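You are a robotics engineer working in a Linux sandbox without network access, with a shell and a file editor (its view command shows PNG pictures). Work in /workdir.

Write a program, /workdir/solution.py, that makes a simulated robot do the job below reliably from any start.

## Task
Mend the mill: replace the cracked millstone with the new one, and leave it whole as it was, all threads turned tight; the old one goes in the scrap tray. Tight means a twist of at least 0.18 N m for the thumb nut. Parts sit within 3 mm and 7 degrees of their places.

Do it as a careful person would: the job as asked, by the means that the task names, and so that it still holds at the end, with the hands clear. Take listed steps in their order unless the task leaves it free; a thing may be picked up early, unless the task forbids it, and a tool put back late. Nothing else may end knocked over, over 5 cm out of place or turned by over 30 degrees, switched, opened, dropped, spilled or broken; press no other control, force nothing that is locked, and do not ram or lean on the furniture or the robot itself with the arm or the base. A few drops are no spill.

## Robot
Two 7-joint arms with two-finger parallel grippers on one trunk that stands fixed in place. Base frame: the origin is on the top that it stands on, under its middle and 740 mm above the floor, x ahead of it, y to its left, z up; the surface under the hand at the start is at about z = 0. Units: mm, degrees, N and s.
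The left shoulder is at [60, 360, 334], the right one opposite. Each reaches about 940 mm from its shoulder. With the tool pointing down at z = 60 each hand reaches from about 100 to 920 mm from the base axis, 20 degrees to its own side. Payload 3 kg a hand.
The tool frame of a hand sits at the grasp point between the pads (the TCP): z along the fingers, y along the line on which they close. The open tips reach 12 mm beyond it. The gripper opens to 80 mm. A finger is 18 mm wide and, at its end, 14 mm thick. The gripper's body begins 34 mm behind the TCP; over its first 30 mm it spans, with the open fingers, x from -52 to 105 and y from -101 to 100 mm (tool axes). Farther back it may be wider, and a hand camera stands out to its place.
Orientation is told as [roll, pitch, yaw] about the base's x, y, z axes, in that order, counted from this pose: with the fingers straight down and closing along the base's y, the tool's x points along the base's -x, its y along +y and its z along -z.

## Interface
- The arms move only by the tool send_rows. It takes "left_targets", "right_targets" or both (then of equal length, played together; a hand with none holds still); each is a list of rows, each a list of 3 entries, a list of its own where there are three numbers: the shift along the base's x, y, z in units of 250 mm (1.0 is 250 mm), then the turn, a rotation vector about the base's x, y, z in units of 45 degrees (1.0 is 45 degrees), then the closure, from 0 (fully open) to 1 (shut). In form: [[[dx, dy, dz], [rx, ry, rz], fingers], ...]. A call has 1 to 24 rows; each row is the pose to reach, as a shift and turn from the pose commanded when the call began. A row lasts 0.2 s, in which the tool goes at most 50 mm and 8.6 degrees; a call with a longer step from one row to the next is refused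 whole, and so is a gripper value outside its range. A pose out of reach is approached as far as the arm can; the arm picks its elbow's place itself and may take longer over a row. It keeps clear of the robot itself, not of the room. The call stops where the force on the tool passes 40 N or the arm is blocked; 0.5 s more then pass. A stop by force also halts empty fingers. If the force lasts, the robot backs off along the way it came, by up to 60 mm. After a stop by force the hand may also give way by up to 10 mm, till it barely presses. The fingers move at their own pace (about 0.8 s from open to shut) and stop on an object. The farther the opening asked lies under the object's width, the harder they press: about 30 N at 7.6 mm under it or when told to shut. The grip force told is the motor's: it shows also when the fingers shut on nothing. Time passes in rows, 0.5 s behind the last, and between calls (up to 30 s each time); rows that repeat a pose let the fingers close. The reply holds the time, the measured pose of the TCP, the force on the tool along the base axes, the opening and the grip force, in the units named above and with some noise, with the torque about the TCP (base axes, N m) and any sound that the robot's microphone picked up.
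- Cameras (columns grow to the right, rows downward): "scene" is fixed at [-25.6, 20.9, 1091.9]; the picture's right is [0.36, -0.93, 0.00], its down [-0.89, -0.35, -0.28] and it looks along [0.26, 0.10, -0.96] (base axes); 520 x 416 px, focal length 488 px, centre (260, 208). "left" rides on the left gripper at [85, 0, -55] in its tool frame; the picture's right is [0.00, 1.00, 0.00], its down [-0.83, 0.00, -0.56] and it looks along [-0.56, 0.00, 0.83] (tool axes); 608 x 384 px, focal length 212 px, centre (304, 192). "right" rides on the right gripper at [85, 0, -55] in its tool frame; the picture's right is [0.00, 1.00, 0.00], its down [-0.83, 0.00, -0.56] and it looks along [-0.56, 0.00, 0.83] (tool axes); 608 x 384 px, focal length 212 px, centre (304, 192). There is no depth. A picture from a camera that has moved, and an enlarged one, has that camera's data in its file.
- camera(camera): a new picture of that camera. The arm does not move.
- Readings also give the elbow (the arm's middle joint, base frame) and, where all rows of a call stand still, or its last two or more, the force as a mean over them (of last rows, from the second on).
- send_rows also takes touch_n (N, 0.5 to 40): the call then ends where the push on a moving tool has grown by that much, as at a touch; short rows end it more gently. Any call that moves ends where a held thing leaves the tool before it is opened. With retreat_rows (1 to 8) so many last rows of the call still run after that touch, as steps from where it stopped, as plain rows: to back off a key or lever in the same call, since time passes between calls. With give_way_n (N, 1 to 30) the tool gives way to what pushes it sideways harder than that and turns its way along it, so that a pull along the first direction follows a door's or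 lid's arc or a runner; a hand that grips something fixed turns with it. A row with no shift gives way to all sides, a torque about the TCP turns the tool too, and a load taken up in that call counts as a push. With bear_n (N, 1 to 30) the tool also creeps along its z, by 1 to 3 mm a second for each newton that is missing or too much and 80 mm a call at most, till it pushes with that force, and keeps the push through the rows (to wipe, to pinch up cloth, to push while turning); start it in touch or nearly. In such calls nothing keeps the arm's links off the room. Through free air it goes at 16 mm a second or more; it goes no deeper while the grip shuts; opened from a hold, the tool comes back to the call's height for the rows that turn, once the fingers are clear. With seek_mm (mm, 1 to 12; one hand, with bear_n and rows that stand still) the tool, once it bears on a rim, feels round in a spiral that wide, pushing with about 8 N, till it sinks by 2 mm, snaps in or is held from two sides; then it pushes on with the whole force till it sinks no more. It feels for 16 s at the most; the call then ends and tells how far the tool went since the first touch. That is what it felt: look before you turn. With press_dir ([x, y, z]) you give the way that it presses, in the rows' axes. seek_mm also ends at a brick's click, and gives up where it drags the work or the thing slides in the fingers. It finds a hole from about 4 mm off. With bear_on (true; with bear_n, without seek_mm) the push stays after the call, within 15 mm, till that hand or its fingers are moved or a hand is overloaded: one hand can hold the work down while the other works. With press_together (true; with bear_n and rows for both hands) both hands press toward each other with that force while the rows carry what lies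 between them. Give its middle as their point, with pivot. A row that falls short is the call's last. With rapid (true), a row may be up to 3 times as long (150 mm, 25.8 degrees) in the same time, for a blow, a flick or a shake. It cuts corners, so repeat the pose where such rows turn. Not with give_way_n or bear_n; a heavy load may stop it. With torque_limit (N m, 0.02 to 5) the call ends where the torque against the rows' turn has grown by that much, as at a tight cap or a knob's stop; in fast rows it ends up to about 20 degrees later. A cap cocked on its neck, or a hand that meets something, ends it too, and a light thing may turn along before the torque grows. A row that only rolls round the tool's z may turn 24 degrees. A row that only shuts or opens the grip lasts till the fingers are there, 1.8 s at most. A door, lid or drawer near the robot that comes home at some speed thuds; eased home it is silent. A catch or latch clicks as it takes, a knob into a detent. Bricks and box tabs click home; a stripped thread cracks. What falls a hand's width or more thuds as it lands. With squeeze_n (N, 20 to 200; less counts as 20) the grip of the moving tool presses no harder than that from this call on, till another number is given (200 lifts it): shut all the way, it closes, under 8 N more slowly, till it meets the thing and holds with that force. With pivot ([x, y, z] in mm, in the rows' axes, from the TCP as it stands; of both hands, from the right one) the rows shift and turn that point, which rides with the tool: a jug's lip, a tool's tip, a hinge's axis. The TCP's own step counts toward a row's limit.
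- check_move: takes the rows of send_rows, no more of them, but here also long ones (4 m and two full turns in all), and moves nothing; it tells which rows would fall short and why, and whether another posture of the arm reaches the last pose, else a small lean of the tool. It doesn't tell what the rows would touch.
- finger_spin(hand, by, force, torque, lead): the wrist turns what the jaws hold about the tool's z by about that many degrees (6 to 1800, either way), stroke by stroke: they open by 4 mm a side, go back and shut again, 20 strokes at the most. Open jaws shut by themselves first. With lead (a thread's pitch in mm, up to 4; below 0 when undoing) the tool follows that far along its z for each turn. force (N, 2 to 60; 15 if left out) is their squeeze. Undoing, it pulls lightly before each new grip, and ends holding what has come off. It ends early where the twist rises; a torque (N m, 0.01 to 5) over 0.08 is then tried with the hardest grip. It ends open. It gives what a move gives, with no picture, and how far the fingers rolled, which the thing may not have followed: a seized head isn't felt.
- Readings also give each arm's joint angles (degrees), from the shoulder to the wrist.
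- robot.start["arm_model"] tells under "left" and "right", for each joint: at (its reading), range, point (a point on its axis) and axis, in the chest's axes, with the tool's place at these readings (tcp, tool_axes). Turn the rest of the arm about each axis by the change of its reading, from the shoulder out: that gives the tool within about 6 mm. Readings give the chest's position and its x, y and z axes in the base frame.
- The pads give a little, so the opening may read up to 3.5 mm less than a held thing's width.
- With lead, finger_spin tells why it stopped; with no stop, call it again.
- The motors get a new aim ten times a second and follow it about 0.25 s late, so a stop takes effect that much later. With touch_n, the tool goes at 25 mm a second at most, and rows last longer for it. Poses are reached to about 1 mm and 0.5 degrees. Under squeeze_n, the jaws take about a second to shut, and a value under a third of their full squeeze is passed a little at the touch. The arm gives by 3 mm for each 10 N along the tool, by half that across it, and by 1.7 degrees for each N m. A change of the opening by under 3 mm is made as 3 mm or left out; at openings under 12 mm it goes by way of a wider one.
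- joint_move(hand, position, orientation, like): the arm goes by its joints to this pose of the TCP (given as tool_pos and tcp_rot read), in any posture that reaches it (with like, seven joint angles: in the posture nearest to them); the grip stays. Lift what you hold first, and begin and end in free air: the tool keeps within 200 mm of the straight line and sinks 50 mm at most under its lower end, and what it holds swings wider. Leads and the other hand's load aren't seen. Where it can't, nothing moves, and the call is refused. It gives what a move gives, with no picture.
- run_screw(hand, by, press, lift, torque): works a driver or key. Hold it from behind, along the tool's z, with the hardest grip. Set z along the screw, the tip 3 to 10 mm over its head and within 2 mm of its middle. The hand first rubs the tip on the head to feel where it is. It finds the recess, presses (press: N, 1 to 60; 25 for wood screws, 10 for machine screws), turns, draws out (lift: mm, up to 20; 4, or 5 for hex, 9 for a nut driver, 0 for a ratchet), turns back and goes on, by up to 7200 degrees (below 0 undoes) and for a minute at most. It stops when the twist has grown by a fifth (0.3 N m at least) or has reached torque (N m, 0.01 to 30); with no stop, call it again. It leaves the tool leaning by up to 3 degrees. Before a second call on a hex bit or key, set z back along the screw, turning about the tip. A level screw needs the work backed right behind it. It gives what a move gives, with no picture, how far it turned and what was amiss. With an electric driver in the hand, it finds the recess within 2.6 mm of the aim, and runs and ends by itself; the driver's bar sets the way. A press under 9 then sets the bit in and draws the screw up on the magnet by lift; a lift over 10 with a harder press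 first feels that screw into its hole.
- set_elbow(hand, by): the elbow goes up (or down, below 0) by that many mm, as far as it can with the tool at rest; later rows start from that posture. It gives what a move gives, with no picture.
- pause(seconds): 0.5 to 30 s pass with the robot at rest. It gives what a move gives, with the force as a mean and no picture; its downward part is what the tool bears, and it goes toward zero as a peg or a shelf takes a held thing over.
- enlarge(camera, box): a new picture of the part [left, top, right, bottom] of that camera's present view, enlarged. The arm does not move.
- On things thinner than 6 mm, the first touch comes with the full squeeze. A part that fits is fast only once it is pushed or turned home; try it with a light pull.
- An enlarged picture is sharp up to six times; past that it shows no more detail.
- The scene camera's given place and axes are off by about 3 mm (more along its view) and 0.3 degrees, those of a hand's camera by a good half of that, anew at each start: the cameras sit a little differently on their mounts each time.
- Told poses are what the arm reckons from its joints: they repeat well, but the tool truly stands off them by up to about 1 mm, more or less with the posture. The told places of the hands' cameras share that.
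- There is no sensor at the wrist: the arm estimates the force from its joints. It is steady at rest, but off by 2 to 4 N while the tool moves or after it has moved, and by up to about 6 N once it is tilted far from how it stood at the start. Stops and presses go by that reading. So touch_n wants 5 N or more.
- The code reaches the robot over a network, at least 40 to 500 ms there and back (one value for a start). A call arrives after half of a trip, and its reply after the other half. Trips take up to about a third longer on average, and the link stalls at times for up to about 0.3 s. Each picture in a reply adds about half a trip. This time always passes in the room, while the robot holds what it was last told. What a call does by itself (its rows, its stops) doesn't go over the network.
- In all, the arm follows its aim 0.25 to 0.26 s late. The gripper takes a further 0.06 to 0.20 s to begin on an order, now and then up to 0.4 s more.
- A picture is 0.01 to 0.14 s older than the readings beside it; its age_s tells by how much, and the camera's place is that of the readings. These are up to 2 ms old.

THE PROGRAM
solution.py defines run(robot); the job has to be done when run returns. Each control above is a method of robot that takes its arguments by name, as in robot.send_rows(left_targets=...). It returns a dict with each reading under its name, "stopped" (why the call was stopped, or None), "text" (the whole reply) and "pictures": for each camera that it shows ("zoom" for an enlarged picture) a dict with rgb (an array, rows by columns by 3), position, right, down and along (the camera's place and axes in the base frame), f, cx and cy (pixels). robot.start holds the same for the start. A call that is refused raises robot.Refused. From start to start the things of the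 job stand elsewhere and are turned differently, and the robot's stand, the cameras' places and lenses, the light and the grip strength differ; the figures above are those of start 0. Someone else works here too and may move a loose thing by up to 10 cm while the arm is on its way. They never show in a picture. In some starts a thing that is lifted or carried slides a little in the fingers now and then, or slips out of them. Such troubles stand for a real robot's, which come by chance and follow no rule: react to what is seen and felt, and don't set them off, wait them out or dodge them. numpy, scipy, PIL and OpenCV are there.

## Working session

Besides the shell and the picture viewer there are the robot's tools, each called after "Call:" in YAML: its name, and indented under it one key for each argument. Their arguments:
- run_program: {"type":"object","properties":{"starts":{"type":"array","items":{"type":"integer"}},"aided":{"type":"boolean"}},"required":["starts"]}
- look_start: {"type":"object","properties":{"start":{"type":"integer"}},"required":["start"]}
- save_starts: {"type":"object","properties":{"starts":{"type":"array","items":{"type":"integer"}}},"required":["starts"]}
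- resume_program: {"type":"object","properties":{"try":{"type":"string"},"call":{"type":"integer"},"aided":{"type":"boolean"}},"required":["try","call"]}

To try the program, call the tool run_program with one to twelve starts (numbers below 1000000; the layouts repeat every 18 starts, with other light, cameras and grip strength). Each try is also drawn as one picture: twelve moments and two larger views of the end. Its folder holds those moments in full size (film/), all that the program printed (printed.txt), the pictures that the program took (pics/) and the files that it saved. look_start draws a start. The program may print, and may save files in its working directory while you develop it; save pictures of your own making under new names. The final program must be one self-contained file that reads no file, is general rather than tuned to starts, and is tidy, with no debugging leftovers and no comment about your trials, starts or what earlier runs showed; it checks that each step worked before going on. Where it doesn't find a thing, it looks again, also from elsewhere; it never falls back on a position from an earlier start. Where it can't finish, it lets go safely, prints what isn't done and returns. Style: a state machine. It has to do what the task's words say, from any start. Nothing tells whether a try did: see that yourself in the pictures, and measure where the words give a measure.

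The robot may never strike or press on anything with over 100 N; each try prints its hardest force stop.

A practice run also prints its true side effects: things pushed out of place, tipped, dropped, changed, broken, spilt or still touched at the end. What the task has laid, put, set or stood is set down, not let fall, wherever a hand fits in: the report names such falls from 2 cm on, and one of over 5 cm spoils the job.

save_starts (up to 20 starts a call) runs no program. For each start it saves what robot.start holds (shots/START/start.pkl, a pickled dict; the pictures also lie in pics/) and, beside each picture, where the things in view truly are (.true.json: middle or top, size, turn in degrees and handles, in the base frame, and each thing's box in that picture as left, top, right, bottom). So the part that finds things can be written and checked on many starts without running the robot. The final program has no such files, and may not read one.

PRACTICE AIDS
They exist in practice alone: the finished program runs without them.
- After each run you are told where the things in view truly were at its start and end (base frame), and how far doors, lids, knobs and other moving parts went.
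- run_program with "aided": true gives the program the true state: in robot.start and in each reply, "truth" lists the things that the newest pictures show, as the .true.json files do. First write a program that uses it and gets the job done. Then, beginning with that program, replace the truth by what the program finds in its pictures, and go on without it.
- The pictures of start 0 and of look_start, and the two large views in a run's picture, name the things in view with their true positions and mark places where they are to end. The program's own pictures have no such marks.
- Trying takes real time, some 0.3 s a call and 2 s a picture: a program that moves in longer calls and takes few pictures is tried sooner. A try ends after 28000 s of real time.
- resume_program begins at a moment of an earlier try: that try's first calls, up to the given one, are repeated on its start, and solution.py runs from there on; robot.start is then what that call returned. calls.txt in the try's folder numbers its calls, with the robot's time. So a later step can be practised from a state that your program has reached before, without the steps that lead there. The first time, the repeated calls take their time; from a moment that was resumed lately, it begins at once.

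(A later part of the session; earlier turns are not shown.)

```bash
        hull = place(SHAPES[name].hull[::3], spots)
        free = np.minimum(room.distance(hull, [name]), room.inside(hull) - 60).min(1)
        costs = 0.2 * apart(spots, room.poses[MILL]) + 1.2 * np.maximum(0, 70 - free) + 1e3 * (free < 20)
        costs += (0.4 if name in (OLD, NEW) else 0.15) * np.abs(apart(spots, arm.shoulder) - 480)
        if name == NEW:
            places, index = np.unique(spots[:, :2], axis=0, return_inverse=True)
            hands = at(places[:, None], LOWEST + 1, arm.azimuth(places)[:, None] + np.arange(-100, 171, 30), STONE_TILT).reshape(-1, 6)
            ease = np.minimum(room.clearance(hands, hand_spheres(80), [name]), room.ease(arm, hands, [name]))
            costs += 10 * np.maximum(0, 25 - ease.reshape(len(places), -1).max(1))[index]
        elif NEW in room.poses and NEW not in room.stack():
            costs += np.maximum(0, 220 - apart(spots, room.poses[NEW]))
        return costs + 1e3 * (apart(spots, room.poses.get(TRAY, room.poses[MILL])) < 90)

    def standing(self, spot, yaw, lean, floor=0):
        """The pose of the hand in which its load, leaning so, touches a floor at a spot."""
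        grip = self.arm.grip
        work = grip.hand_pose(SHAPES[self.part].resting(at(spot, 0, yaw, lean, grip.spin), floor))
        return shifted(work, up=max(0, floor + LOWEST - 1 - work[2]))

    def set_down(self, work, depth):
        """Lower the load until it stands, let go, draw back and see where it lies."""
        arm, name = self.arm, self.part
        arm.go(shifted(work, up=18), step=25)
        if arm.feel(shifted(work, up=-depth)) and arm.pose[2] > work[2] + 12:
            raise Trouble(f'the {name} met something on its way down')
        pose = arm.grip.part_pose(arm.pose)
        floor = TRAY_FLOOR if name == OLD and TRAY in self.room.poses else 0
        self.room.poses[name] = at(pose, floor, heading(pose)) if abs(pose[4]) < 40 else pose
        arm.release()
        self.back_out()
        self.look_at(name)
        return self.decide

    def set_aside(self):
        arm, room, name = self.arm, self.room, self.part
        mill, grip = room.poses[MILL], arm.grip
        radius, angle, turn = grid(range(140, 330, 30), range(0, 360, 12), range(-60, 151, 30)).T
        spots = at(shifted(at(mill, yaw=angle), radius), 0, arm.azimuth(mill) + turn, 0, grip.spin)
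        spheres = np.vstack([hand_spheres(grip.opening), load_spheres(name, grip)])
        costs, options = self.spot_costs(name, spots), []
        for k in np.argsort(costs)[:600]:
            work = self.standing(spots[k], spots[k, 3], self.lean(name, grip))
            options.append(Option(costs[k], [shifted(work, up=65), work], spheres, grip))
        hover, work = self.travel(options).poses
        self.way_out = [hover]
        return self.set_down(work, 10)

    def scrap(self):
        """Lay the old stone in the tray.  Held aslant, it may be leant to clear the rim; its low edge then touches first."""
        arm, room = self.arm, self.room
        tray, grip, options = room.poses[TRAY], arm.grip, []
        spheres = hand_spheres(72)
        for yaw, lean, off, short in itertools.product(range(0, 360, 15), (-15, -25, -7, 0) if grip.tilt > 35 else (0, 15),
                                                       ((0, 0), (22, 0), (-22, 0), (0, 12), (0, -12)), (0, 10)):
            work = shifted(self.standing(shifted(tray, *off), tray[3] + yaw, lean + self.lean(OLD, grip), TRAY_FLOOR), up=short)
            cost = abs(grip.tilt + lean - 30) * (grip.tilt > 35) + abs(lean) * (grip.tilt <= 35) + 0.5 * np.hypot(*off) + 10 * short
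            options.append(Option(cost, [shifted(work, 70, up=110), shifted(work, up=60), work], spheres, grip._replace(width=short)))
        option = self.travel(options)
        if not self.look_at(TRAY) or not agree(CRANK, room.poses[TRAY], tray) and apart(room.poses[TRAY], tray) > 7:
            return self.after_taking
        _, hover, work = option.poses + at(room.poses[TRAY] - tray)
        arm.go(hover, step=30)
        self.way_out = [shifted(work, up=80)]
        return self.set_down(work, 3 if option.grip.width else 10)

    def fit(self):
        """Thread the part on the spindle and lower it to its seat, feeling for the way in where it catches."""
        arm, room, name = self.arm, self.room, self.part
        options = []
        for turn in range(0, 360, PARTS[name].period):
            work = arm.grip.hand_pose(room.seat(name, turn))
            options.append(Option(60 * (name == RUNNER and turn > 0), [self.over_spindle(work, arm.grip), work],
                                  hand_spheres(arm.width + 14), arm.grip))
        hover, work = self.travel(options, room.stack() + [SPINDLE]).poses
        seat = at(room.seat(name), PARTS[name].seat + THREAD * (name == NUT), work[3] + arm.grip.spin)
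        self.check_grip()
        if not self.fitting:
            return self.set_aside
        self.way_out = [hover]
        work = arm.grip.hand_pose(seat)
        arm.go(shifted(work, up=SPINDLE_TOP - seat[2] + 12), step=20)
        for _ in range(4):
            touched = arm.feel(shifted(work, up=-8))
            if arm.pose[2] > work[2] + 2:
                self.check_grip()
                work = arm.grip.hand_pose(seat)
            if touched and arm.pose[2] < work[2] + 3.5:
                break
            arm.send([arm.aim] * 2, bear_n=8, seek_mm=4, press_dir=[0, 0, -1])
        else:
            self.studied = False
            raise Trouble(f'the {name} does not go home')
        room.poses[name] = seat
        if name == NUT:
            arm.held = arm.grip = None
            return self.screw_on
        arm.release()
        self.back_out(step=20)
        self.look_at(name)
        return self.decide

    # The thread

    def on_nut(self, yaw, risen=None):
        """The pose of the hand on the nut, when that has risen so far from its seat."""
        room = self.room
        height = room.poses[NUT][2] if risen is None else PARTS[NUT].seat + np.clip(risen, 0, THREAD)
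        return at(room.poses[MILL], height + PARTS[NUT].holds[0].z + 4, yaw)

    def stroke_range(self):
        """The widest range of yaws that the hand can sweep on the nut."""
        arm, room = self.arm, self.room
        yaws = arm.azimuth(room.poses[MILL]) + 45 + np.arange(-140, 141, 10.)
        clear = room.clearance(self.on_nut(yaws), hand_spheres(44), room.stack() + [SPINDLE]) > 6
        spans = [(a, b) for a in range(0, len(yaws), 2) for b in range(a + 6, len(yaws), 2) if clear[a:b + 1].all()]
        reaches = functools.cache(lambda end: arm.can_follow([self.on_nut(yaws[end])]))
        for a, b in sorted(spans, key=lambda span: span[0] - span[1]):
            if reaches(a) and reaches(b):
                return yaws[a], yaws[b]
        raise Trouble('the hand has no room to turn the nut')

    def stroke(self, start, end, **options):
        """Go back to one yaw with the jaws open, shut them, and turn the nut to the other."""
        arm, room, back = self.arm, self.room, self.on_nut(start)
        self.way_out = [shifted(self.on_nut(end), up=50)]
        if not arm.near(back):
            arm.jaws(41)
            arm.go(self.on_nut(arm.aim[3]), back, turn=23)
        if arm.opening:
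            arm.jaws(0)
        if abs(arm.width - PARTS[NUT].holds[0].width) > 3.5:
            raise Trouble('the jaws did not shut on the nut')
        rise = PITCH * (end - start) / 360
        arm.move(shifted(back, up=rise - 0.8 * (end < start), turn=end - start), turn=23, **options)
        room.poses[NUT][2] = np.clip(room.poses[NUT][2] + rise, PARTS[NUT].seat, PARTS[NUT].seat + THREAD)

    def risen(self):
        return self.room.poses[NUT][2] - PARTS[NUT].seat

    def unscrew(self):
        low, high = self.stroke_range()
        for _ in range(int(360 * (THREAD / PITCH + 4) / (high - low))):
            self.stroke(low, high)
            if self.risen() > THREAD - 0.3 and self.comes_off():
                return self.lift
        raise Trouble('the nut does not come off')

    def comes_off(self):
        """Pull lightly on the nut: on its thread it holds the hand back."""
        arm = self.arm
        aim, before = arm.aim, arm.pose[2]
        arm.move(shifted(aim, up=3), step=1)
        if arm.pose[2] - before > 2:
            return True
        arm.move(aim)
        return False

    def screw_on(self):
        """Run the nut down by long strokes, and let the wrist's own strokes tighten it."""
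        arm = self.arm
        low, high = self.stroke_range()
        start = np.clip(arm.aim[3], low + 20, high)
        while self.risen() > PITCH * ((start - low) / 360 + 0.2):
            self.stroke(start, low, torque_limit=TWIST)
            start = high
            if arm.stopped:
                break
        arm.jaws(41)
        yaw = np.clip(arm.azimuth(arm.aim) + 100, low, high)
        self.way_out = [shifted(self.on_nut(yaw), up=60)]
        arm.go(self.on_nut(yaw), turn=23)
        felt = 0
        for _ in range(8):
            arm.read(self.robot.finger_spin(hand=arm.hand, by=360, torque=TWIST, lead=PITCH, force=30))
            felt += 'torque' in arm.stopped
            if felt == 2:
                break
        self.tight = felt == 2
        arm.jaws(50)
        arm.go(shifted(arm.aim, up=60))
        self.way_out = []
        if not self.tight:
            raise Trouble('the nut does not get tight')
        return self.inspect

    # Ending

    def inspect(self):
        """See that the nut is down on the crank, and the old stone in the tray."""
        room, turns = self.room, np.arange(0, 360, 15)
        mill = room.poses[MILL]
        self.look_from(at(mill, 215, self.arm.aim[3] + turns), np.abs(wrap(turns)))
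        whole = self.look_at(NUT) and self.look_at(CRANK) and room.built() == len(ORDER)
        if whole and self.risen():
            self.tight = False
            raise Trouble('the nut is not down on the crank')
        if whole and room.scrapped():
            self.look_from(at(room.poses[TRAY], *grid((260, 330, 400), turns, (34, 15)).T), np.zeros(6 * len(turns)))
            self.done = self.look_at(TRAY) and self.look_at(OLD) and room.scrapped()
        return None if self.done or whole and not self.lost and not {OLD, TRAY} <= set(room.poses) else self.decide

    def recover(self):
        """Get the hand out into free air; a part that is still held is set aside, one that has slipped is sought."""
        arm = self.arm
        if arm.held and not arm.holds():
            self.lost[arm.held] = arm.grip.part_pose(arm.pose)
        if not arm.holds():
            arm.release()
        way, self.way_out = self.way_out or [shifted(arm.aim, up=50 * (arm.aim[2] < 380))], []
        arm.go(*[at(pose, max(pose[2], arm.aim[2]), *pose[3:]) for pose in way], step=20)
        if MILL not in self.room.poses:
            return self.survey if self.views else self.clear_left_arm
        self.fitting = False
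        return self.after_taking if arm.held else self.decide

    def finish(self):
        """Put down what is held, lift the hand clear, and tell what is not done."""
        arm, room = self.arm, self.room
        for step in (self.recover, self.set_aside, self.recover):
            try:
                if not self.done and (arm.held or step == self.recover):
                    step()
            except (Trouble, self.robot.Refused):
                pass
        if not self.done:
            built = room.built() if MILL in room.poses else 0
            left = [f'the {name} is not on the mill' for name in ORDER[built:]]
            left += ['the nut is not tight'] * (not self.tight) + ['the cracked millstone is not in the tray'] * (not room.scrapped())
            print('Not done:', '; '.join(left) or 'the last look at the mill failed')


def run(robot):
    Job(robot).run()
E
sed -i 's/^import itertools/import functools\nimport itertools/' src/00_head.py; ./build.sh 00_head.py 10_arm.py 20_room.py 25_sight.py 40_job.py; wc -l solution.py
```

```text
1506 solution.py
```

```bash
cd /workdir && ls . src dev && cat build.sh && cat src/00_head.py
```

```text
.:
__pycache__
build.sh
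dev
m.png
m0.png
m1.png
old
pics
runs
shots
solution.py
src
start0
tab.py

dev:
base.py
cal.pkl
cal0.pkl
cal1.pkl
col.pkl
data.py
dbg1.py
dbg2.py
dbg3.py
fitlib.py
kin.py
layouts.py
mock.py
mont.py
overlay.py
par.sh
show.py
t1.py
t2.py
t3.py
t4.py
t5.py
t6.py
t7.py
t7s.py
util.py

src:
00_head.py
10_arm.py
20_room.py
25_sight.py
30_aided.py
40_job.py
probe.py
resume.py
#!/bin/sh
# usage: build.sh files...
cd /workdir/src; cat "$@" > ../solution.py; cd ..; python -m py_compile solution.py
"""Mend the poppy seed mill: swap the cracked millstone for the new one.

The right arm does the work.  It finds every thing by fitting its shape to the pictures of
the hand's camera, and plans each move against the shapes that it has found.

Lengths are in mm and angles in degrees, in the base frame.  A pose, of a hand or of a thing,
is the array (x, y, z, yaw, tilt, spin): a turn by spin about z, by tilt about y, then by yaw
about z.  A thing's origin lies on its axis, at its underside.  A hand has no spin.
"""
import functools
import itertools
from collections import namedtuple

import cv2
import numpy as np
from scipy import ndimage, optimize
from scipy.spatial.transform import Rotation


class Trouble(Exception):
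    """A step did not work; the state machine takes stock and tries again."""


# ---------------------------------------------------------------- Geometry

def wrap(angle, period=360):
    return (np.asarray(angle) + period / 2) % period - period / 2


def bearing(v):
    return np.degrees(np.arctan2(v[..., 1], v[..., 0]))


def length(v):
    return np.linalg.norm(v, axis=-1)


def apart(a, b):
    """The level distance between two places."""
    return length(a[..., :2] - b[..., :2])


def ramp(value, low, high):
    return np.clip((value - low) / (high - low), 0, 1)


def grid(*axes):
    """All combinations of the values, one to a row."""
    return np.stack(np.meshgrid(*axes, indexing='ij'), -1).reshape(-1, len(axes)).astype(float)


def at(xy, z=0., yaw=0., tilt=0., spin=0.):
    """A pose, or many, from its figures."""
    xy = np.asarray(xy, float)
    return np.stack(np.broadcast_arrays(xy[..., 0], xy[..., 1], z, yaw, tilt, spin), -1)


def shifted(pose, ahead=0., aside=0., up=0., turn=0., lean=0., spin=0.):
    """The pose moved along its own heading, across it and upward, then turned."""
    c, s = np.cos(np.radians(pose[..., 3])), np.sin(np.radians(pose[..., 3]))
    return pose + np.stack(np.broadcast_arrays(c * ahead - s * aside, s * ahead + c * aside, up, turn, lean, spin), -1)


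def rotation(pose):
    angles = np.radians(np.moveaxis(pose[..., 3:], -1, 0))
    (c, ct, cs), (s, st, ss) = np.cos(angles), np.sin(angles)
    rows = [c * ct * cs - s * ss, -c * ct * ss - s * cs, c * st,
            s * ct * cs + c * ss, c * cs - s * ct * ss, s * st,
            -st * cs, st * ss, ct]
    return np.stack(rows, -1).reshape(pose.shape[:-1] + (3, 3))


def place(points, pose):
    """Points of a thing's own frame in the base frame, for one pose or many."""
    return np.asarray(points, float) @ rotation(pose).swapaxes(-1, -2) + pose[..., None, :3]


def local(points, pose):
    """Points of the base frame in a thing's own frame."""
    return (points - pose[:3]) @ rotation(pose)


def heading(pose):
    """Where the x of an upright thing points."""
    return pose[..., 3] + pose[..., 5]


def upright(pose):
    return abs(wrap(pose[4])) < 7


def facing(pose, yaw):
    """The same pose told with this yaw; what it leans to the side of that is dropped."""
    axes = rotation(at((0, 0), yaw=-yaw)) @ rotation(pose)
    tilt = bearing(axes[[2, 0], 2])
    return at(pose, pose[2], yaw, tilt, bearing(rotation(at((0, 0), tilt=-tilt)) @ axes[:, 0]))


def between(start, waypoints, step, turn):
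    """Evenly spaced poses from start through the waypoints."""
    poses = []
    for goal in waypoints:
        way = goal - start
        n = int(np.ceil(max(length(way[:3]) / step, length(way[3:]) / turn, 1e-6)))
        poses += [start + way * (i + 1) / n for i in range(n)]
        start = goal
    return np.array(poses)


def outside(a, b):
    """The distance from a corner, given those from its two faces."""
    return np.hypot(np.maximum(a, 0), np.maximum(b, 0)) + np.minimum(np.maximum(a, b), 0)


class Solid(namedtuple('Solid', 'colour x bottom top low high')):
    """A body between two level sections (y, half length, half width, rounding).

    A HOLLOW one is open at the top, and goes right through if it begins at 0.
    """

    def section(self, z):
        share = ramp(z, self.bottom, self.top)
        return [low + (high - low) * share if high != low else low for low, high in zip(self.low, self.high)]

    def distance(self, points):
        x, y, z = np.moveaxis(points, -1, 0)
        middle, along, across, radius = self.section(z)
        slant = np.hypot(1, np.abs(np.subtract(self.high, self.low)).sum() / (self.top - self.bottom))
        side = (outside(np.abs(x - self.x) - along, np.abs(y - middle) - across) - radius) / slant
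        if self.colour:
            return outside(side, np.maximum(self.bottom - z, z - self.top))
        return outside(side, self.bottom - z) if self.bottom else side

    def rim(self, z, spacing, inset=0.):
        """Evenly spaced points round the section at a height, and the way that the rim runs at each."""
        middle, along, across, radius = self.section(z)
        angles = np.radians(np.arange(0.5, 361))
        ring = np.stack([np.cos(angles), np.sin(angles)], 1)
        ring = (np.sign(ring) * (along, across) + radius * ring) * (1 - inset) + (self.x, middle)
        run = np.append(0, np.cumsum(length(np.diff(ring, axis=0))))
        count = max(8, int(run[-1] / spacing))
        stops = (np.arange(count) + 0.5) * run[-1] / count
        points, ahead = (np.stack([np.interp(stop, run, ring[:, 0]), np.interp(stop, run, ring[:, 1]), 0 * stop + z], 1)
                         for stop in (stops, stops + 0.1))
        return points, (ahead - points) * 10


def drum(colour, radius, bottom, top, x=0, top_radius=None):
    return Solid(colour, x, bottom, top, (0, 0, 0, radius), (0, 0, 0, top_radius or radius))


def block(colour, along, across, bottom, top, x=0, y=0):
    return Solid(colour, x, bottom, top, (y, along / 2, across / 2, 0), (y, along / 2, across / 2, 0))


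class Shape:
    """A thing made of solids, which are added and hollowed out in their order."""

    def __init__(self, spacing, *solids):
        self.spacing, self.solids = spacing, solids
        self.rims, self.runs = self.on_surface([solid.rim(z, spacing) for solid in solids for z in (solid.bottom, solid.top)])
        self.faces, self.colours = self.on_surface([face for solid in solids for face in self.faces_of(solid)])
        self.rings = [[solid.rim(z, spacing / 6)[0] for z in (solid.bottom, solid.top)] for solid in solids if solid.colour]
        self.hull = np.vstack([solid.rim(z, 12)[0] for solid in solids if solid.colour for z in (solid.bottom, solid.top)])
        self.middle = (self.rims.min(0) + self.rims.max(0)) / 2
        self.radius = length(self.rims - self.middle).max()

    def faces_of(self, solid):
        rings = list(itertools.product((solid.bottom, solid.top), (0.2, 0.45)))
        for z, inset in rings + [((solid.bottom + solid.top) / 2, 0)] * bool(solid.colour):
            points, _ = solid.rim(z, 2 * self.spacing, inset)
            yield points, np.full(len(points), solid.colour or self.solids[0].colour)

    def on_surface(self, samples):
        points, notes = map(np.concatenate, zip(*samples))
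        real = np.abs(self.distance(points)) < 0.3
        return points[real], notes[real]

    def distance(self, points):
        nearest = np.inf
        for solid in self.solids:
            gap = solid.distance(points)
            nearest = np.minimum(nearest, gap) if solid.colour else np.maximum(nearest, -gap)
        return nearest

    def edges(self, eye):
        """Points on the rims and on the flanks that bound the solids as seen from the eye, and their runs."""
        points, runs = [self.rims], [self.runs]
        for (low, high), pick in itertools.product(self.rings, (np.argmin, np.argmax)):
            toward = bearing(low.mean(0) - eye)
            foot, head = (ring[pick(wrap(bearing(ring - eye) - toward))] for ring in (low, high))
            count = int(length(head - foot) / self.spacing)
            if count and apart(head, foot) < 0.6 * (head - foot)[2]:
                points.append(foot + (head - foot) * (np.arange(count)[:, None] + 0.5) / count)
                runs.append(np.tile((head - foot) / length(head - foot), (count, 1)))
        return np.vstack(points), np.vstack(runs)

    def centred(self, poses):
        """The poses, shifted till the thing's middle lies over their places."""
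        return poses - at(place([self.middle], poses)[..., 0, :] - poses[..., :3])

    def resting(self, poses, height=0.):
        """The poses, raised or lowered till the thing touches a level surface."""
        return shifted(poses, up=height - place(self.hull, poses)[..., 2].min(-1))


# ---------------------------------------------------------------- The things of the job

NUT, CRANK, RUNNER, OLD, NEW = 'thumb nut', 'crank', 'runner stone', 'cracked millstone', 'new millstone'
MILL, SPINDLE, TRAY, LEAFLET, TABLE = 'mill', 'spindle', 'scrap tray', 'leaflet', 'table'
ROUND, SQUARED = (NUT, RUNNER, OLD, NEW, MILL), (RUNNER, OLD, NEW)
HOLLOW, WOOD, GREEN, BRASS, GREY, BLACK, BROWN, RUSSET, DULL = range(9)

SPINDLE_TOP, PAN_FLOOR, TRAY_FLOOR = 150, 48.6, 4
TABLE_HALF = np.array([700, 425])
PITCH = 1.25            # of the spindle's thread
THREAD = 7.4            # how far the nut travels on it
TWIST = 0.3             # N m that the nut is tightened with
LOWEST = 15.5           # height of the TCP that keeps the fingertips off the table
STONE_TILT = 45         # lean of the hand that lets the spindle pass between palm and camera

PAN = Shape(6, drum(GREEN, 65, 0, 14), drum(GREEN, 45, 14, 44), drum(GREEN, 70.6, 44, 59.5),
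            block(GREEN, 25, 28, 45, 57, y=-79), block(HOLLOW, 20, 34, 48, 60, y=-79),
            drum(HOLLOW, 66, PAN_FLOOR, 59.5, top_radius=67.1))
SHAPES = {
    MILL: Shape(6, *PAN.solids, drum(GREEN, 21, 48, 64), drum(DULL, 4, 64, SPINDLE_TOP - 0.5)),
    OLD: Shape(3, drum(BROWN, 29, 0, 16), block(HOLLOW, 16.5, 16.5, 0, 16)),
    NEW: Shape(3, drum(GREY, 29, 0, 16), block(HOLLOW, 16.5, 16.5, 0, 16)),
    RUNNER: Shape(3, drum(DULL, 29, 0, 16), drum(DULL, 22, 16, 35, top_radius=29), drum(HOLLOW, 20.5, 16.5, 35, top_radius=27.5),
                  drum(BRASS, 11, 16, 40), block(BRASS, 14, 14, 40, 53), drum(HOLLOW, 4.5, 0, 53)),
    CRANK: Shape(3, drum(BLACK, 14.8, 0, 13.6), block(BLACK, 76, 12.2, 0, 8, x=50), drum(RUSSET, 11, 12, 40, x=82),
                 block(HOLLOW, 14.6, 14.6, 0, 13.6)),
    NUT: Shape(2, drum(BRASS, 12, 0, 8), drum(BRASS, 14.7, 8, 22), drum(HOLLOW, 4.2, 0, 22)),
    TRAY: Shape(8, Solid(DULL, 0, 0, 29, (0, 58, 43, 10), (0, 58, 43, 12)),
                Solid(HOLLOW, 0, TRAY_FLOOR, 29, (0, 53, 40, 9), (0, 58, 43, 9.5))),
    LEAFLET: Shape(16, Solid(DULL, 0, 0, 264, (0, 211, 96, 0), (55, 211, 1, 0))),
    TABLE: Shape(24, block(WOOD, *2 * TABLE_HALF, 0, 0.1)),
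}

# seat: height of the underside on the mill; period: turn after which the part fits again;
# holds: where the middle of the pads may take it; stances: (tilt, spin) in which it can lie.
Part = namedtuple('Part', 'seat period holds stances')
Hold = namedtuple('Hold', 'x z width')
PARTS = {
    OLD: Part(64, 90, [Hold(0, 13.7, 58)], [(0, 0), (90, 0)]),
    NEW: Part(64, 90, [Hold(0, 13.7, 58)], [(0, 0), (90, 0)]),
    RUNNER: Part(80, 90, [Hold(0, 50, 14), Hold(0, 10, 58)], [(0, 0), (90, 0), (141, 0)]),
    CRANK: Part(120, 360, [Hold(0, 10.5, 30), Hold(82, 27, 22)], [(0, 0), (90, 90), (90, -90)]),
    NUT: Part(134, 15, [Hold(0, 17, 30)], [(0, 0), (90, 0), (180, 0)]),
}
ORDER = [NEW, RUNNER, CRANK, NUT]


class Grip(namedtuple('Grip', 'ahead aside up spin tilt width')):
    """How a part sits in the hand: the hand's offset and lean when the part is level."""

    @classmethod
    def of(cls, hand, part, width):
        part = facing(part, hand[3])
        return cls(*local(hand[:3], at(part, *part[2:5])), part[5], wrap(hand[4] - part[4]), width)

    @property
    def opening(self):
        """Of the jaws on the way in."""
        return min(80, self.width + 22)

    def hand_pose(self, part):
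        frame = at(part, part[2], heading(part) - self.spin, part[4])
        point = place([self[:3]], frame)[0]
        return at(point, point[2], frame[3], wrap(part[4] + self.tilt))

    def part_pose(self, hand):
        frame = shifted(hand, lean=-self.tilt)
        point = place(-np.stack(self[:3], -1)[..., None, :], frame)[..., 0, :]
        return at(point, point[..., 2], frame[..., 3], frame[..., 4], self.spin)
```

```bash
cd /workdir && cat src/10_arm.py src/20_room.py
```

```text
# ---------------------------------------------------------------- The arm

class Arm:
    """One arm: its readings, its kinematics and its straight moves."""

    DOWN = np.diag([-1., 1., -1.])

    def __init__(self, robot, hand):
        self.robot, self.hand = robot, hand
        self.side = 1 if hand == 'right' else -1
        model, chest = robot.start['arm_model'][hand], np.array(robot.start['chest position'])
        self.rest, self.limits = np.array(model['at']), np.array(model['range'])
        self.pivots, self.axes = np.array(model['point']) + chest, np.array(model['axis'])
        self.axes /= length(self.axes)[:, None]
        self.rest_tcp = np.array(model['tcp']) + chest
        self.rest_axes = Rotation.from_matrix(np.array(model['tool_axes']).T).as_matrix()
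        self.shoulder = self.pivots[0]
        self.opening = 80.
        self.held = self.grip = None
        self.read(robot.start)

    def read(self, reply, aim=None):
        """Take in a reply; the aim is kept as the commanded pose where the arm reached it."""
        self.stopped = reply['stopped'] or ''
        self.width = reply[self.hand + '_width']
        position = np.array(reply[self.hand + '_tool_pos'])
        self.turned = Rotation.from_euler('xyz', reply[self.hand + '_tcp_rot'], degrees=True).as_matrix()
        wound = self.azimuth(position) - self.side * reply[self.hand + '_joint angles'][6]
        yaw = wound + wrap(bearing(self.turned[:, 1]) - 90 - wound)
        self.pose = at(position, position[2], yaw, np.degrees(np.arctan2(-self.turned[2, 0], self.turned[2, 2])))
        self.arrived = aim is not None and not self.stopped and self.near(aim)
        self.aim, self.aim_turned = (aim, rotation(aim)) if self.arrived else (self.pose, self.turned)

    def near(self, pose):
        miss = self.pose - pose
        return length(miss[:3]) < 3.5 and length(miss[3:]) < 2.5

    def holds(self):
        return bool(self.held) and self.width > self.grip.width - 4.5 and 'left the tool' not in self.stopped

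    def azimuth(self, point):
        return bearing(point[..., :2] - self.shoulder[:2])

    def unwound(self, pose):
        """The pose with its yaw counted within the wrist's range, or None."""
        middle = self.azimuth(pose) + self.side * 45
        off = wrap(pose[3] - middle)
        return at(pose, pose[2], middle + off, pose[4]) if abs(off) < 170 else None

    def rows(self, poses):
        rows, last = [], np.zeros(3)
        for pose in poses:
            turn = Rotation.from_matrix(rotation(pose) @ self.aim_turned.T).as_rotvec(degrees=True)
            if turn @ last < -90 ** 2 / 2:
                turn *= 1 - 360 / length(turn)
            rows.append([((pose[:3] - self.aim[:3]) / 250).tolist(), (turn / 45).tolist(), 1 - self.opening / 80])
            last = turn
        return {self.hand + '_targets': rows}

    def send(self, poses, **options):
        self.read(self.robot.send_rows(**self.rows(poses), **options), poses[-1])
        if self.held and not self.holds():
            raise Trouble(f'the {self.held} slipped out of the fingers')
        return self.arrived

    def move(self, *waypoints, step=45, turn=8, **options):
        """Go through the waypoints; False where a stop came first or the arm fell short."""
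        poses = between(self.aim, waypoints, step, turn)
        return all(self.send(part, **options) for part in np.array_split(poses, (len(poses) + 23) // 24))

    def go(self, *waypoints, **options):
        """Go through free air, and take out what a touch has left between aim and pose."""
        self.move(*waypoints, **options)
        if not self.stopped and 1.2 < length((self.pose - waypoints[-1])[:3]) < 12:
            self.aim, self.aim_turned = self.pose, self.turned
            self.move(waypoints[-1])
        if not (self.arrived and self.near(waypoints[-1])):
            raise Trouble(f'the {self.hand} hand did not get through: {self.stopped or "it fell short"}')

    def feel(self, *waypoints, force=7):
        """Creep through the waypoints; True where the hand touched something."""
        return not self.move(*waypoints, step=4, turn=4, touch_n=force)

    def jaws(self, opening):
        self.opening = float(np.clip(opening, 0, 80))
        self.send([self.aim])

    def release(self):
        self.held = self.grip = None
        self.jaws(self.width + 14)

    def can_follow(self, waypoints):
        try:
            reply = self.robot.check_move(**self.rows(between(self.aim, waypoints, 400, 45)))
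        except self.robot.Refused:
            return False
        return not any('fall short' in key for key in reply)

    def forward(self, joints):
        """TCP, tool axes and the joints' points and axes, for many postures at once."""
        turned, shift = np.tile(np.eye(3), (len(joints), 1, 1)), np.zeros((len(joints), 3))
        points, axes = [], []
        for pivot, axis, angle in zip(self.pivots, self.axes, np.radians(joints - self.rest).T):
            points.append(turned @ pivot + shift)
            axes.append(turned @ axis)
            k, angle = np.cross(np.eye(3), axis), angle[:, None, None]
            turned = turned @ (np.eye(3) + np.sin(angle) * k + (1 - np.cos(angle)) * k @ k)
            shift = points[-1] - turned @ pivot
        return turned @ self.rest_tcp + shift, turned @ self.rest_axes, np.stack(points, 1), np.stack(axes, 1)

    def postures(self, poses):
        """For each pose: how many degrees the joints have to spare, and points along the forearm."""
        azimuth = self.azimuth(poses)
        joints = np.tile([0., 15, 10, 120, 0, 70, 0], (len(poses), 1))
        joints[:, 0], joints[:, 6] = self.side * azimuth - 10, self.side * (azimuth - poses[:, 3])
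        low, high = self.limits.T
        for k in range(45):
            tcp, tool, points, axes = self.forward(joints)
            twist = Rotation.from_matrix(rotation(poses) @ self.DOWN @ tool.swapaxes(1, 2)).as_rotvec()
            miss = np.concatenate([(poses[:, :3] - tcp) / 300, twist], 1)[..., None]
            jacobian = np.concatenate([np.cross(axes, tcp[:, None] - points) / 300, axes], 2).swapaxes(1, 2)
            inverse = jacobian.swapaxes(1, 2) @ np.linalg.inv(jacobian @ jacobian.swapaxes(1, 2) + 2e-3 * np.eye(6))
            centring = -0.3 * (k < 35) * ((2 * joints - low - high) / (high - low))[..., None] ** 5
            change = (inverse @ (miss - jacobian @ centring) + centring)[..., 0]
            change /= np.maximum(1, np.abs(change).max(1, keepdims=True) / 0.4)
            joints = np.clip(joints + np.degrees(change), low + 1, high - 1)
        spare = np.minimum(np.minimum(joints - low, high - joints).min(1), joints[:, 3] - 28)
        spare[length(miss[..., 0]) > 0.005] = -1
        along = np.linspace(0, 0.5, 3)[:, None]
        return spare, points[:, None, 5] * (1 - along) + points[:, None, 3] * along


def finger_spheres(opening):
    """Spheres (x, y, z, radius) that cover fingers and palm, in the frame of the hand's pose."""
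    fingers = [(0, side * (opening / 2 + out), z, radius) for side in (-1, 1)
               for out, z, radius in ((8, -5, 10), (8, 3, 10), (11, 13, 11), (15, 24, 13), (19, 36, 14))]
    return np.array(fingers + [(0, y, 52, 19) for y in np.linspace(-85, 85, 11)])


def hand_spheres(opening):
    """The same for the whole hand, with its camera and the wrist."""
    body = [(0, y, 82, 28) for y in np.linspace(-76, 76, 6)]
    rest = [(37, 0, 61, 22), (-93, 0, 66, 25), (-55, 0, 82, 16), (0, 0, 135, 48), (0, 0, 180, 50), (0, 0, 225, 50)]
    return np.vstack([finger_spheres(opening), body, rest])


def load_spheres(name, grip):
    """Points on a held part, as spheres without a radius."""
    return np.pad(place(SHAPES[name].hull, grip.part_pose(np.zeros(6))), ((0, 0), (0, 1)))


# ---------------------------------------------------------------- What stands where

# poses: from a pose in free air to the pose of the work; spheres: the hand and its load.
Option = namedtuple('Option', 'cost poses spheres grip')


class Room:
    """The poses of the things, and how much room a hand has among them."""

    ARM_BASE = Shape(40, drum(DULL, 88, 0, 400))
    POLE = Shape(40, drum(BLACK, 62, 0, 70, x=-10), drum(BLACK, 45, 0, 1100, x=-10))

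    def __init__(self, arms):
        self.fixtures = [(self.ARM_BASE, at(arm.shoulder)) for arm in arms] + [(self.POLE, np.zeros(6))]
        self.table, self.poses = None, {}
        self.crank_turn = 0.

    def inside(self, points):
        """How far the points lie within the table's outline, beyond which there may be a wall."""
        if self.table is None:
            return np.full(points.shape[:-1], 1e3)
        return np.min(TABLE_HALF - np.abs(local(points, self.table)[..., :2]), -1)

    def seat(self, name, turn=0.):
        """The pose of a part on the mill, with crank and runner turned as they were found there."""
        mill = self.poses[MILL]
        return at(mill, PARTS[name].seat, heading(mill) + self.crank_turn * (name in (CRANK, RUNNER)) + turn)

    def threaded(self, pose):
        return MILL in self.poses and apart(pose, self.poses[MILL]) < 12 and 55 < pose[2] < SPINDLE_TOP and abs(pose[4]) < 45

    def stack(self):
        """The parts that the spindle runs through, from the bottom up."""
        names = [name for name, pose in self.poses.items() if name in PARTS and self.threaded(pose)]
        return sorted(names, key=lambda name: self.poses[name][2])

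    def seated(self, name):
        pose, seat = self.poses[name], self.seat(name)
        askew = name in (CRANK, RUNNER) and abs(wrap(heading(pose) - heading(seat), PARTS[name].period)) > 5
        return apart(pose, seat) < 4 and -5 < pose[2] - seat[2] < 5 + THREAD * (name == NUT) and upright(pose) and not askew

    def built(self):
        """How many parts of the mended mill are in their places."""
        return len(list(itertools.takewhile(lambda names: names[0] == names[1] and self.seated(names[0]), zip(self.stack(), ORDER))))

    def strays(self):
        """The parts that lie on the mill without being threaded on it."""
        return [name for name, pose in self.poses.items() if name in PARTS and name not in self.stack()
                and apart(pose, self.poses[MILL]) < 110 and place([SHAPES[name].middle], pose)[0, 2] > 45]

    def scrapped(self):
        if OLD not in self.poses or TRAY not in self.poses:
            return False
        middle = local(place([SHAPES[OLD].middle], self.poses[OLD])[0], self.poses[TRAY])
        return np.all(np.abs(middle) < (38, 25, 17))

    def move_mill(self, pose):
        for name in self.stack():
            self.poses[name] = self.poses[name] + at(pose - self.poses[MILL])
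        self.poses[MILL] = pose

    def distance(self, points, skip=(), reach=90):
        """From each point to the nearest thing; exact where that is within reach."""
        things = [(PAN if name == MILL and SPINDLE in skip else SHAPES[name], pose)
                  for name, pose in self.poses.items() if name not in skip]
        nearest = np.full(points.shape[:-1], 1e3)
        for shape, pose in things + self.fixtures:
            gap = length(points - place([shape.middle], pose)[0]) - shape.radius
            close = gap < reach
            if close.any():
                gap[close] = shape.distance(local(points[close], pose))
            nearest = np.minimum(nearest, gap)
        return nearest

    def relief(self):
        """A function that tells how high the low things reach at any points of the table."""
        heights, cell = np.zeros((600, 600)), 4

        def index(points):
            return tuple(np.moveaxis(np.clip(points[..., :2] / cell + 300.5, 0, 599).astype(int), -1, 0))

        for name, pose in self.poses.items():
            if name != LEAFLET:
                shape = SHAPES[name]
                points = grid(*map(np.arange, shape.hull.min(0), shape.hull.max(0) + 1, (2.5, 2.5, 2)))
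                points = place(points[shape.distance(points) < 0.5], pose)
                np.maximum.at(heights, index(points), points[:, 2])
        return lambda points: heights[index(points)]

    def clearance(self, poses, spheres, skip=()):
        """For each pose, the gap between the spheres and all else; fingers and load may near the table."""
        points, radii = place(spheres[:, :3], poses), spheres[:, 3]
        over_table = np.where((spheres[:, 2] > 30) & (radii > 0), points[..., 2], 1e3)
        return (np.min([self.distance(points, skip), self.inside(points), over_table], 0) - radii).min(-1)

    def ease(self, arm, poses, skip=()):
        """For each pose, the lesser of the degrees that the joints and the mm that the forearm have to spare."""
        spare, forearm = arm.postures(poses)
        return np.minimum(spare, np.minimum(self.distance(forearm, skip), self.inside(forearm) + 10).min(1) - 62)

    def rank(self, arm, options, skip=(), least=2):
        """The options that are clear and within the arm's reach, the best first."""
        clear = []
        for option in options:
            first = arm.unwound(option.poses[0])
            if first is not None:
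                poses = np.array(option.poses) + first - option.poses[0]
                free = self.clearance(between(poses[0], poses, 25, 15), option.spheres, skip).min()
                if free > least:
                    cost = option.cost + 3 * max(0, 22 - free) + 0.05 * abs(first[3] - arm.aim[3])
                    clear.append(option._replace(cost=cost, poses=poses))
        clear = sorted(clear, key=lambda option: option.cost)[:300]
        if not clear:
            return []
        ease = self.ease(arm, np.array([option.poses[k] for option in clear for k in (0, -1)]), skip).reshape(-1, 2).min(1)
        costs = [option.cost for option in clear] + 2.5 * np.maximum(0, 25 - ease) + 10 * np.maximum(0, 7 - ease)
        return [clear[k]._replace(cost=costs[k]) for k in np.argsort(costs) if ease[k] > least - 2]

    def routes(self, arm, goal):
        """Clear ways from where the hand is to the goal: the lowest straight one, then some detours."""
        spheres = hand_spheres(max(arm.opening, arm.width))
        if arm.held:
            spheres = np.vstack([spheres, load_spheres(arm.held, arm.grip)])
        start = arm.aim
        needed = min(22, self.clearance(np.array([start, goal]), spheres).min() - 2)
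        roomy = [self.poses[MILL]] if MILL in self.poses else []
        for via in [None] + roomy + [shifted(at(arm.shoulder, yaw=50 * arm.side), 420)]:
            for height in (0, 100, 130, 160, 200, 240, 290, 340, 400):
                way = [at(pose, max(pose[2], height), *pose[3:]) for pose in (start, goal)] + [goal]
                if via is not None:
                    way.insert(1, at(via, *(way[0] + way[1])[2:] / 2))
                if self.clearance(between(start, way, 15, 6), spheres).min() >= needed:
                    yield way
                    break
```

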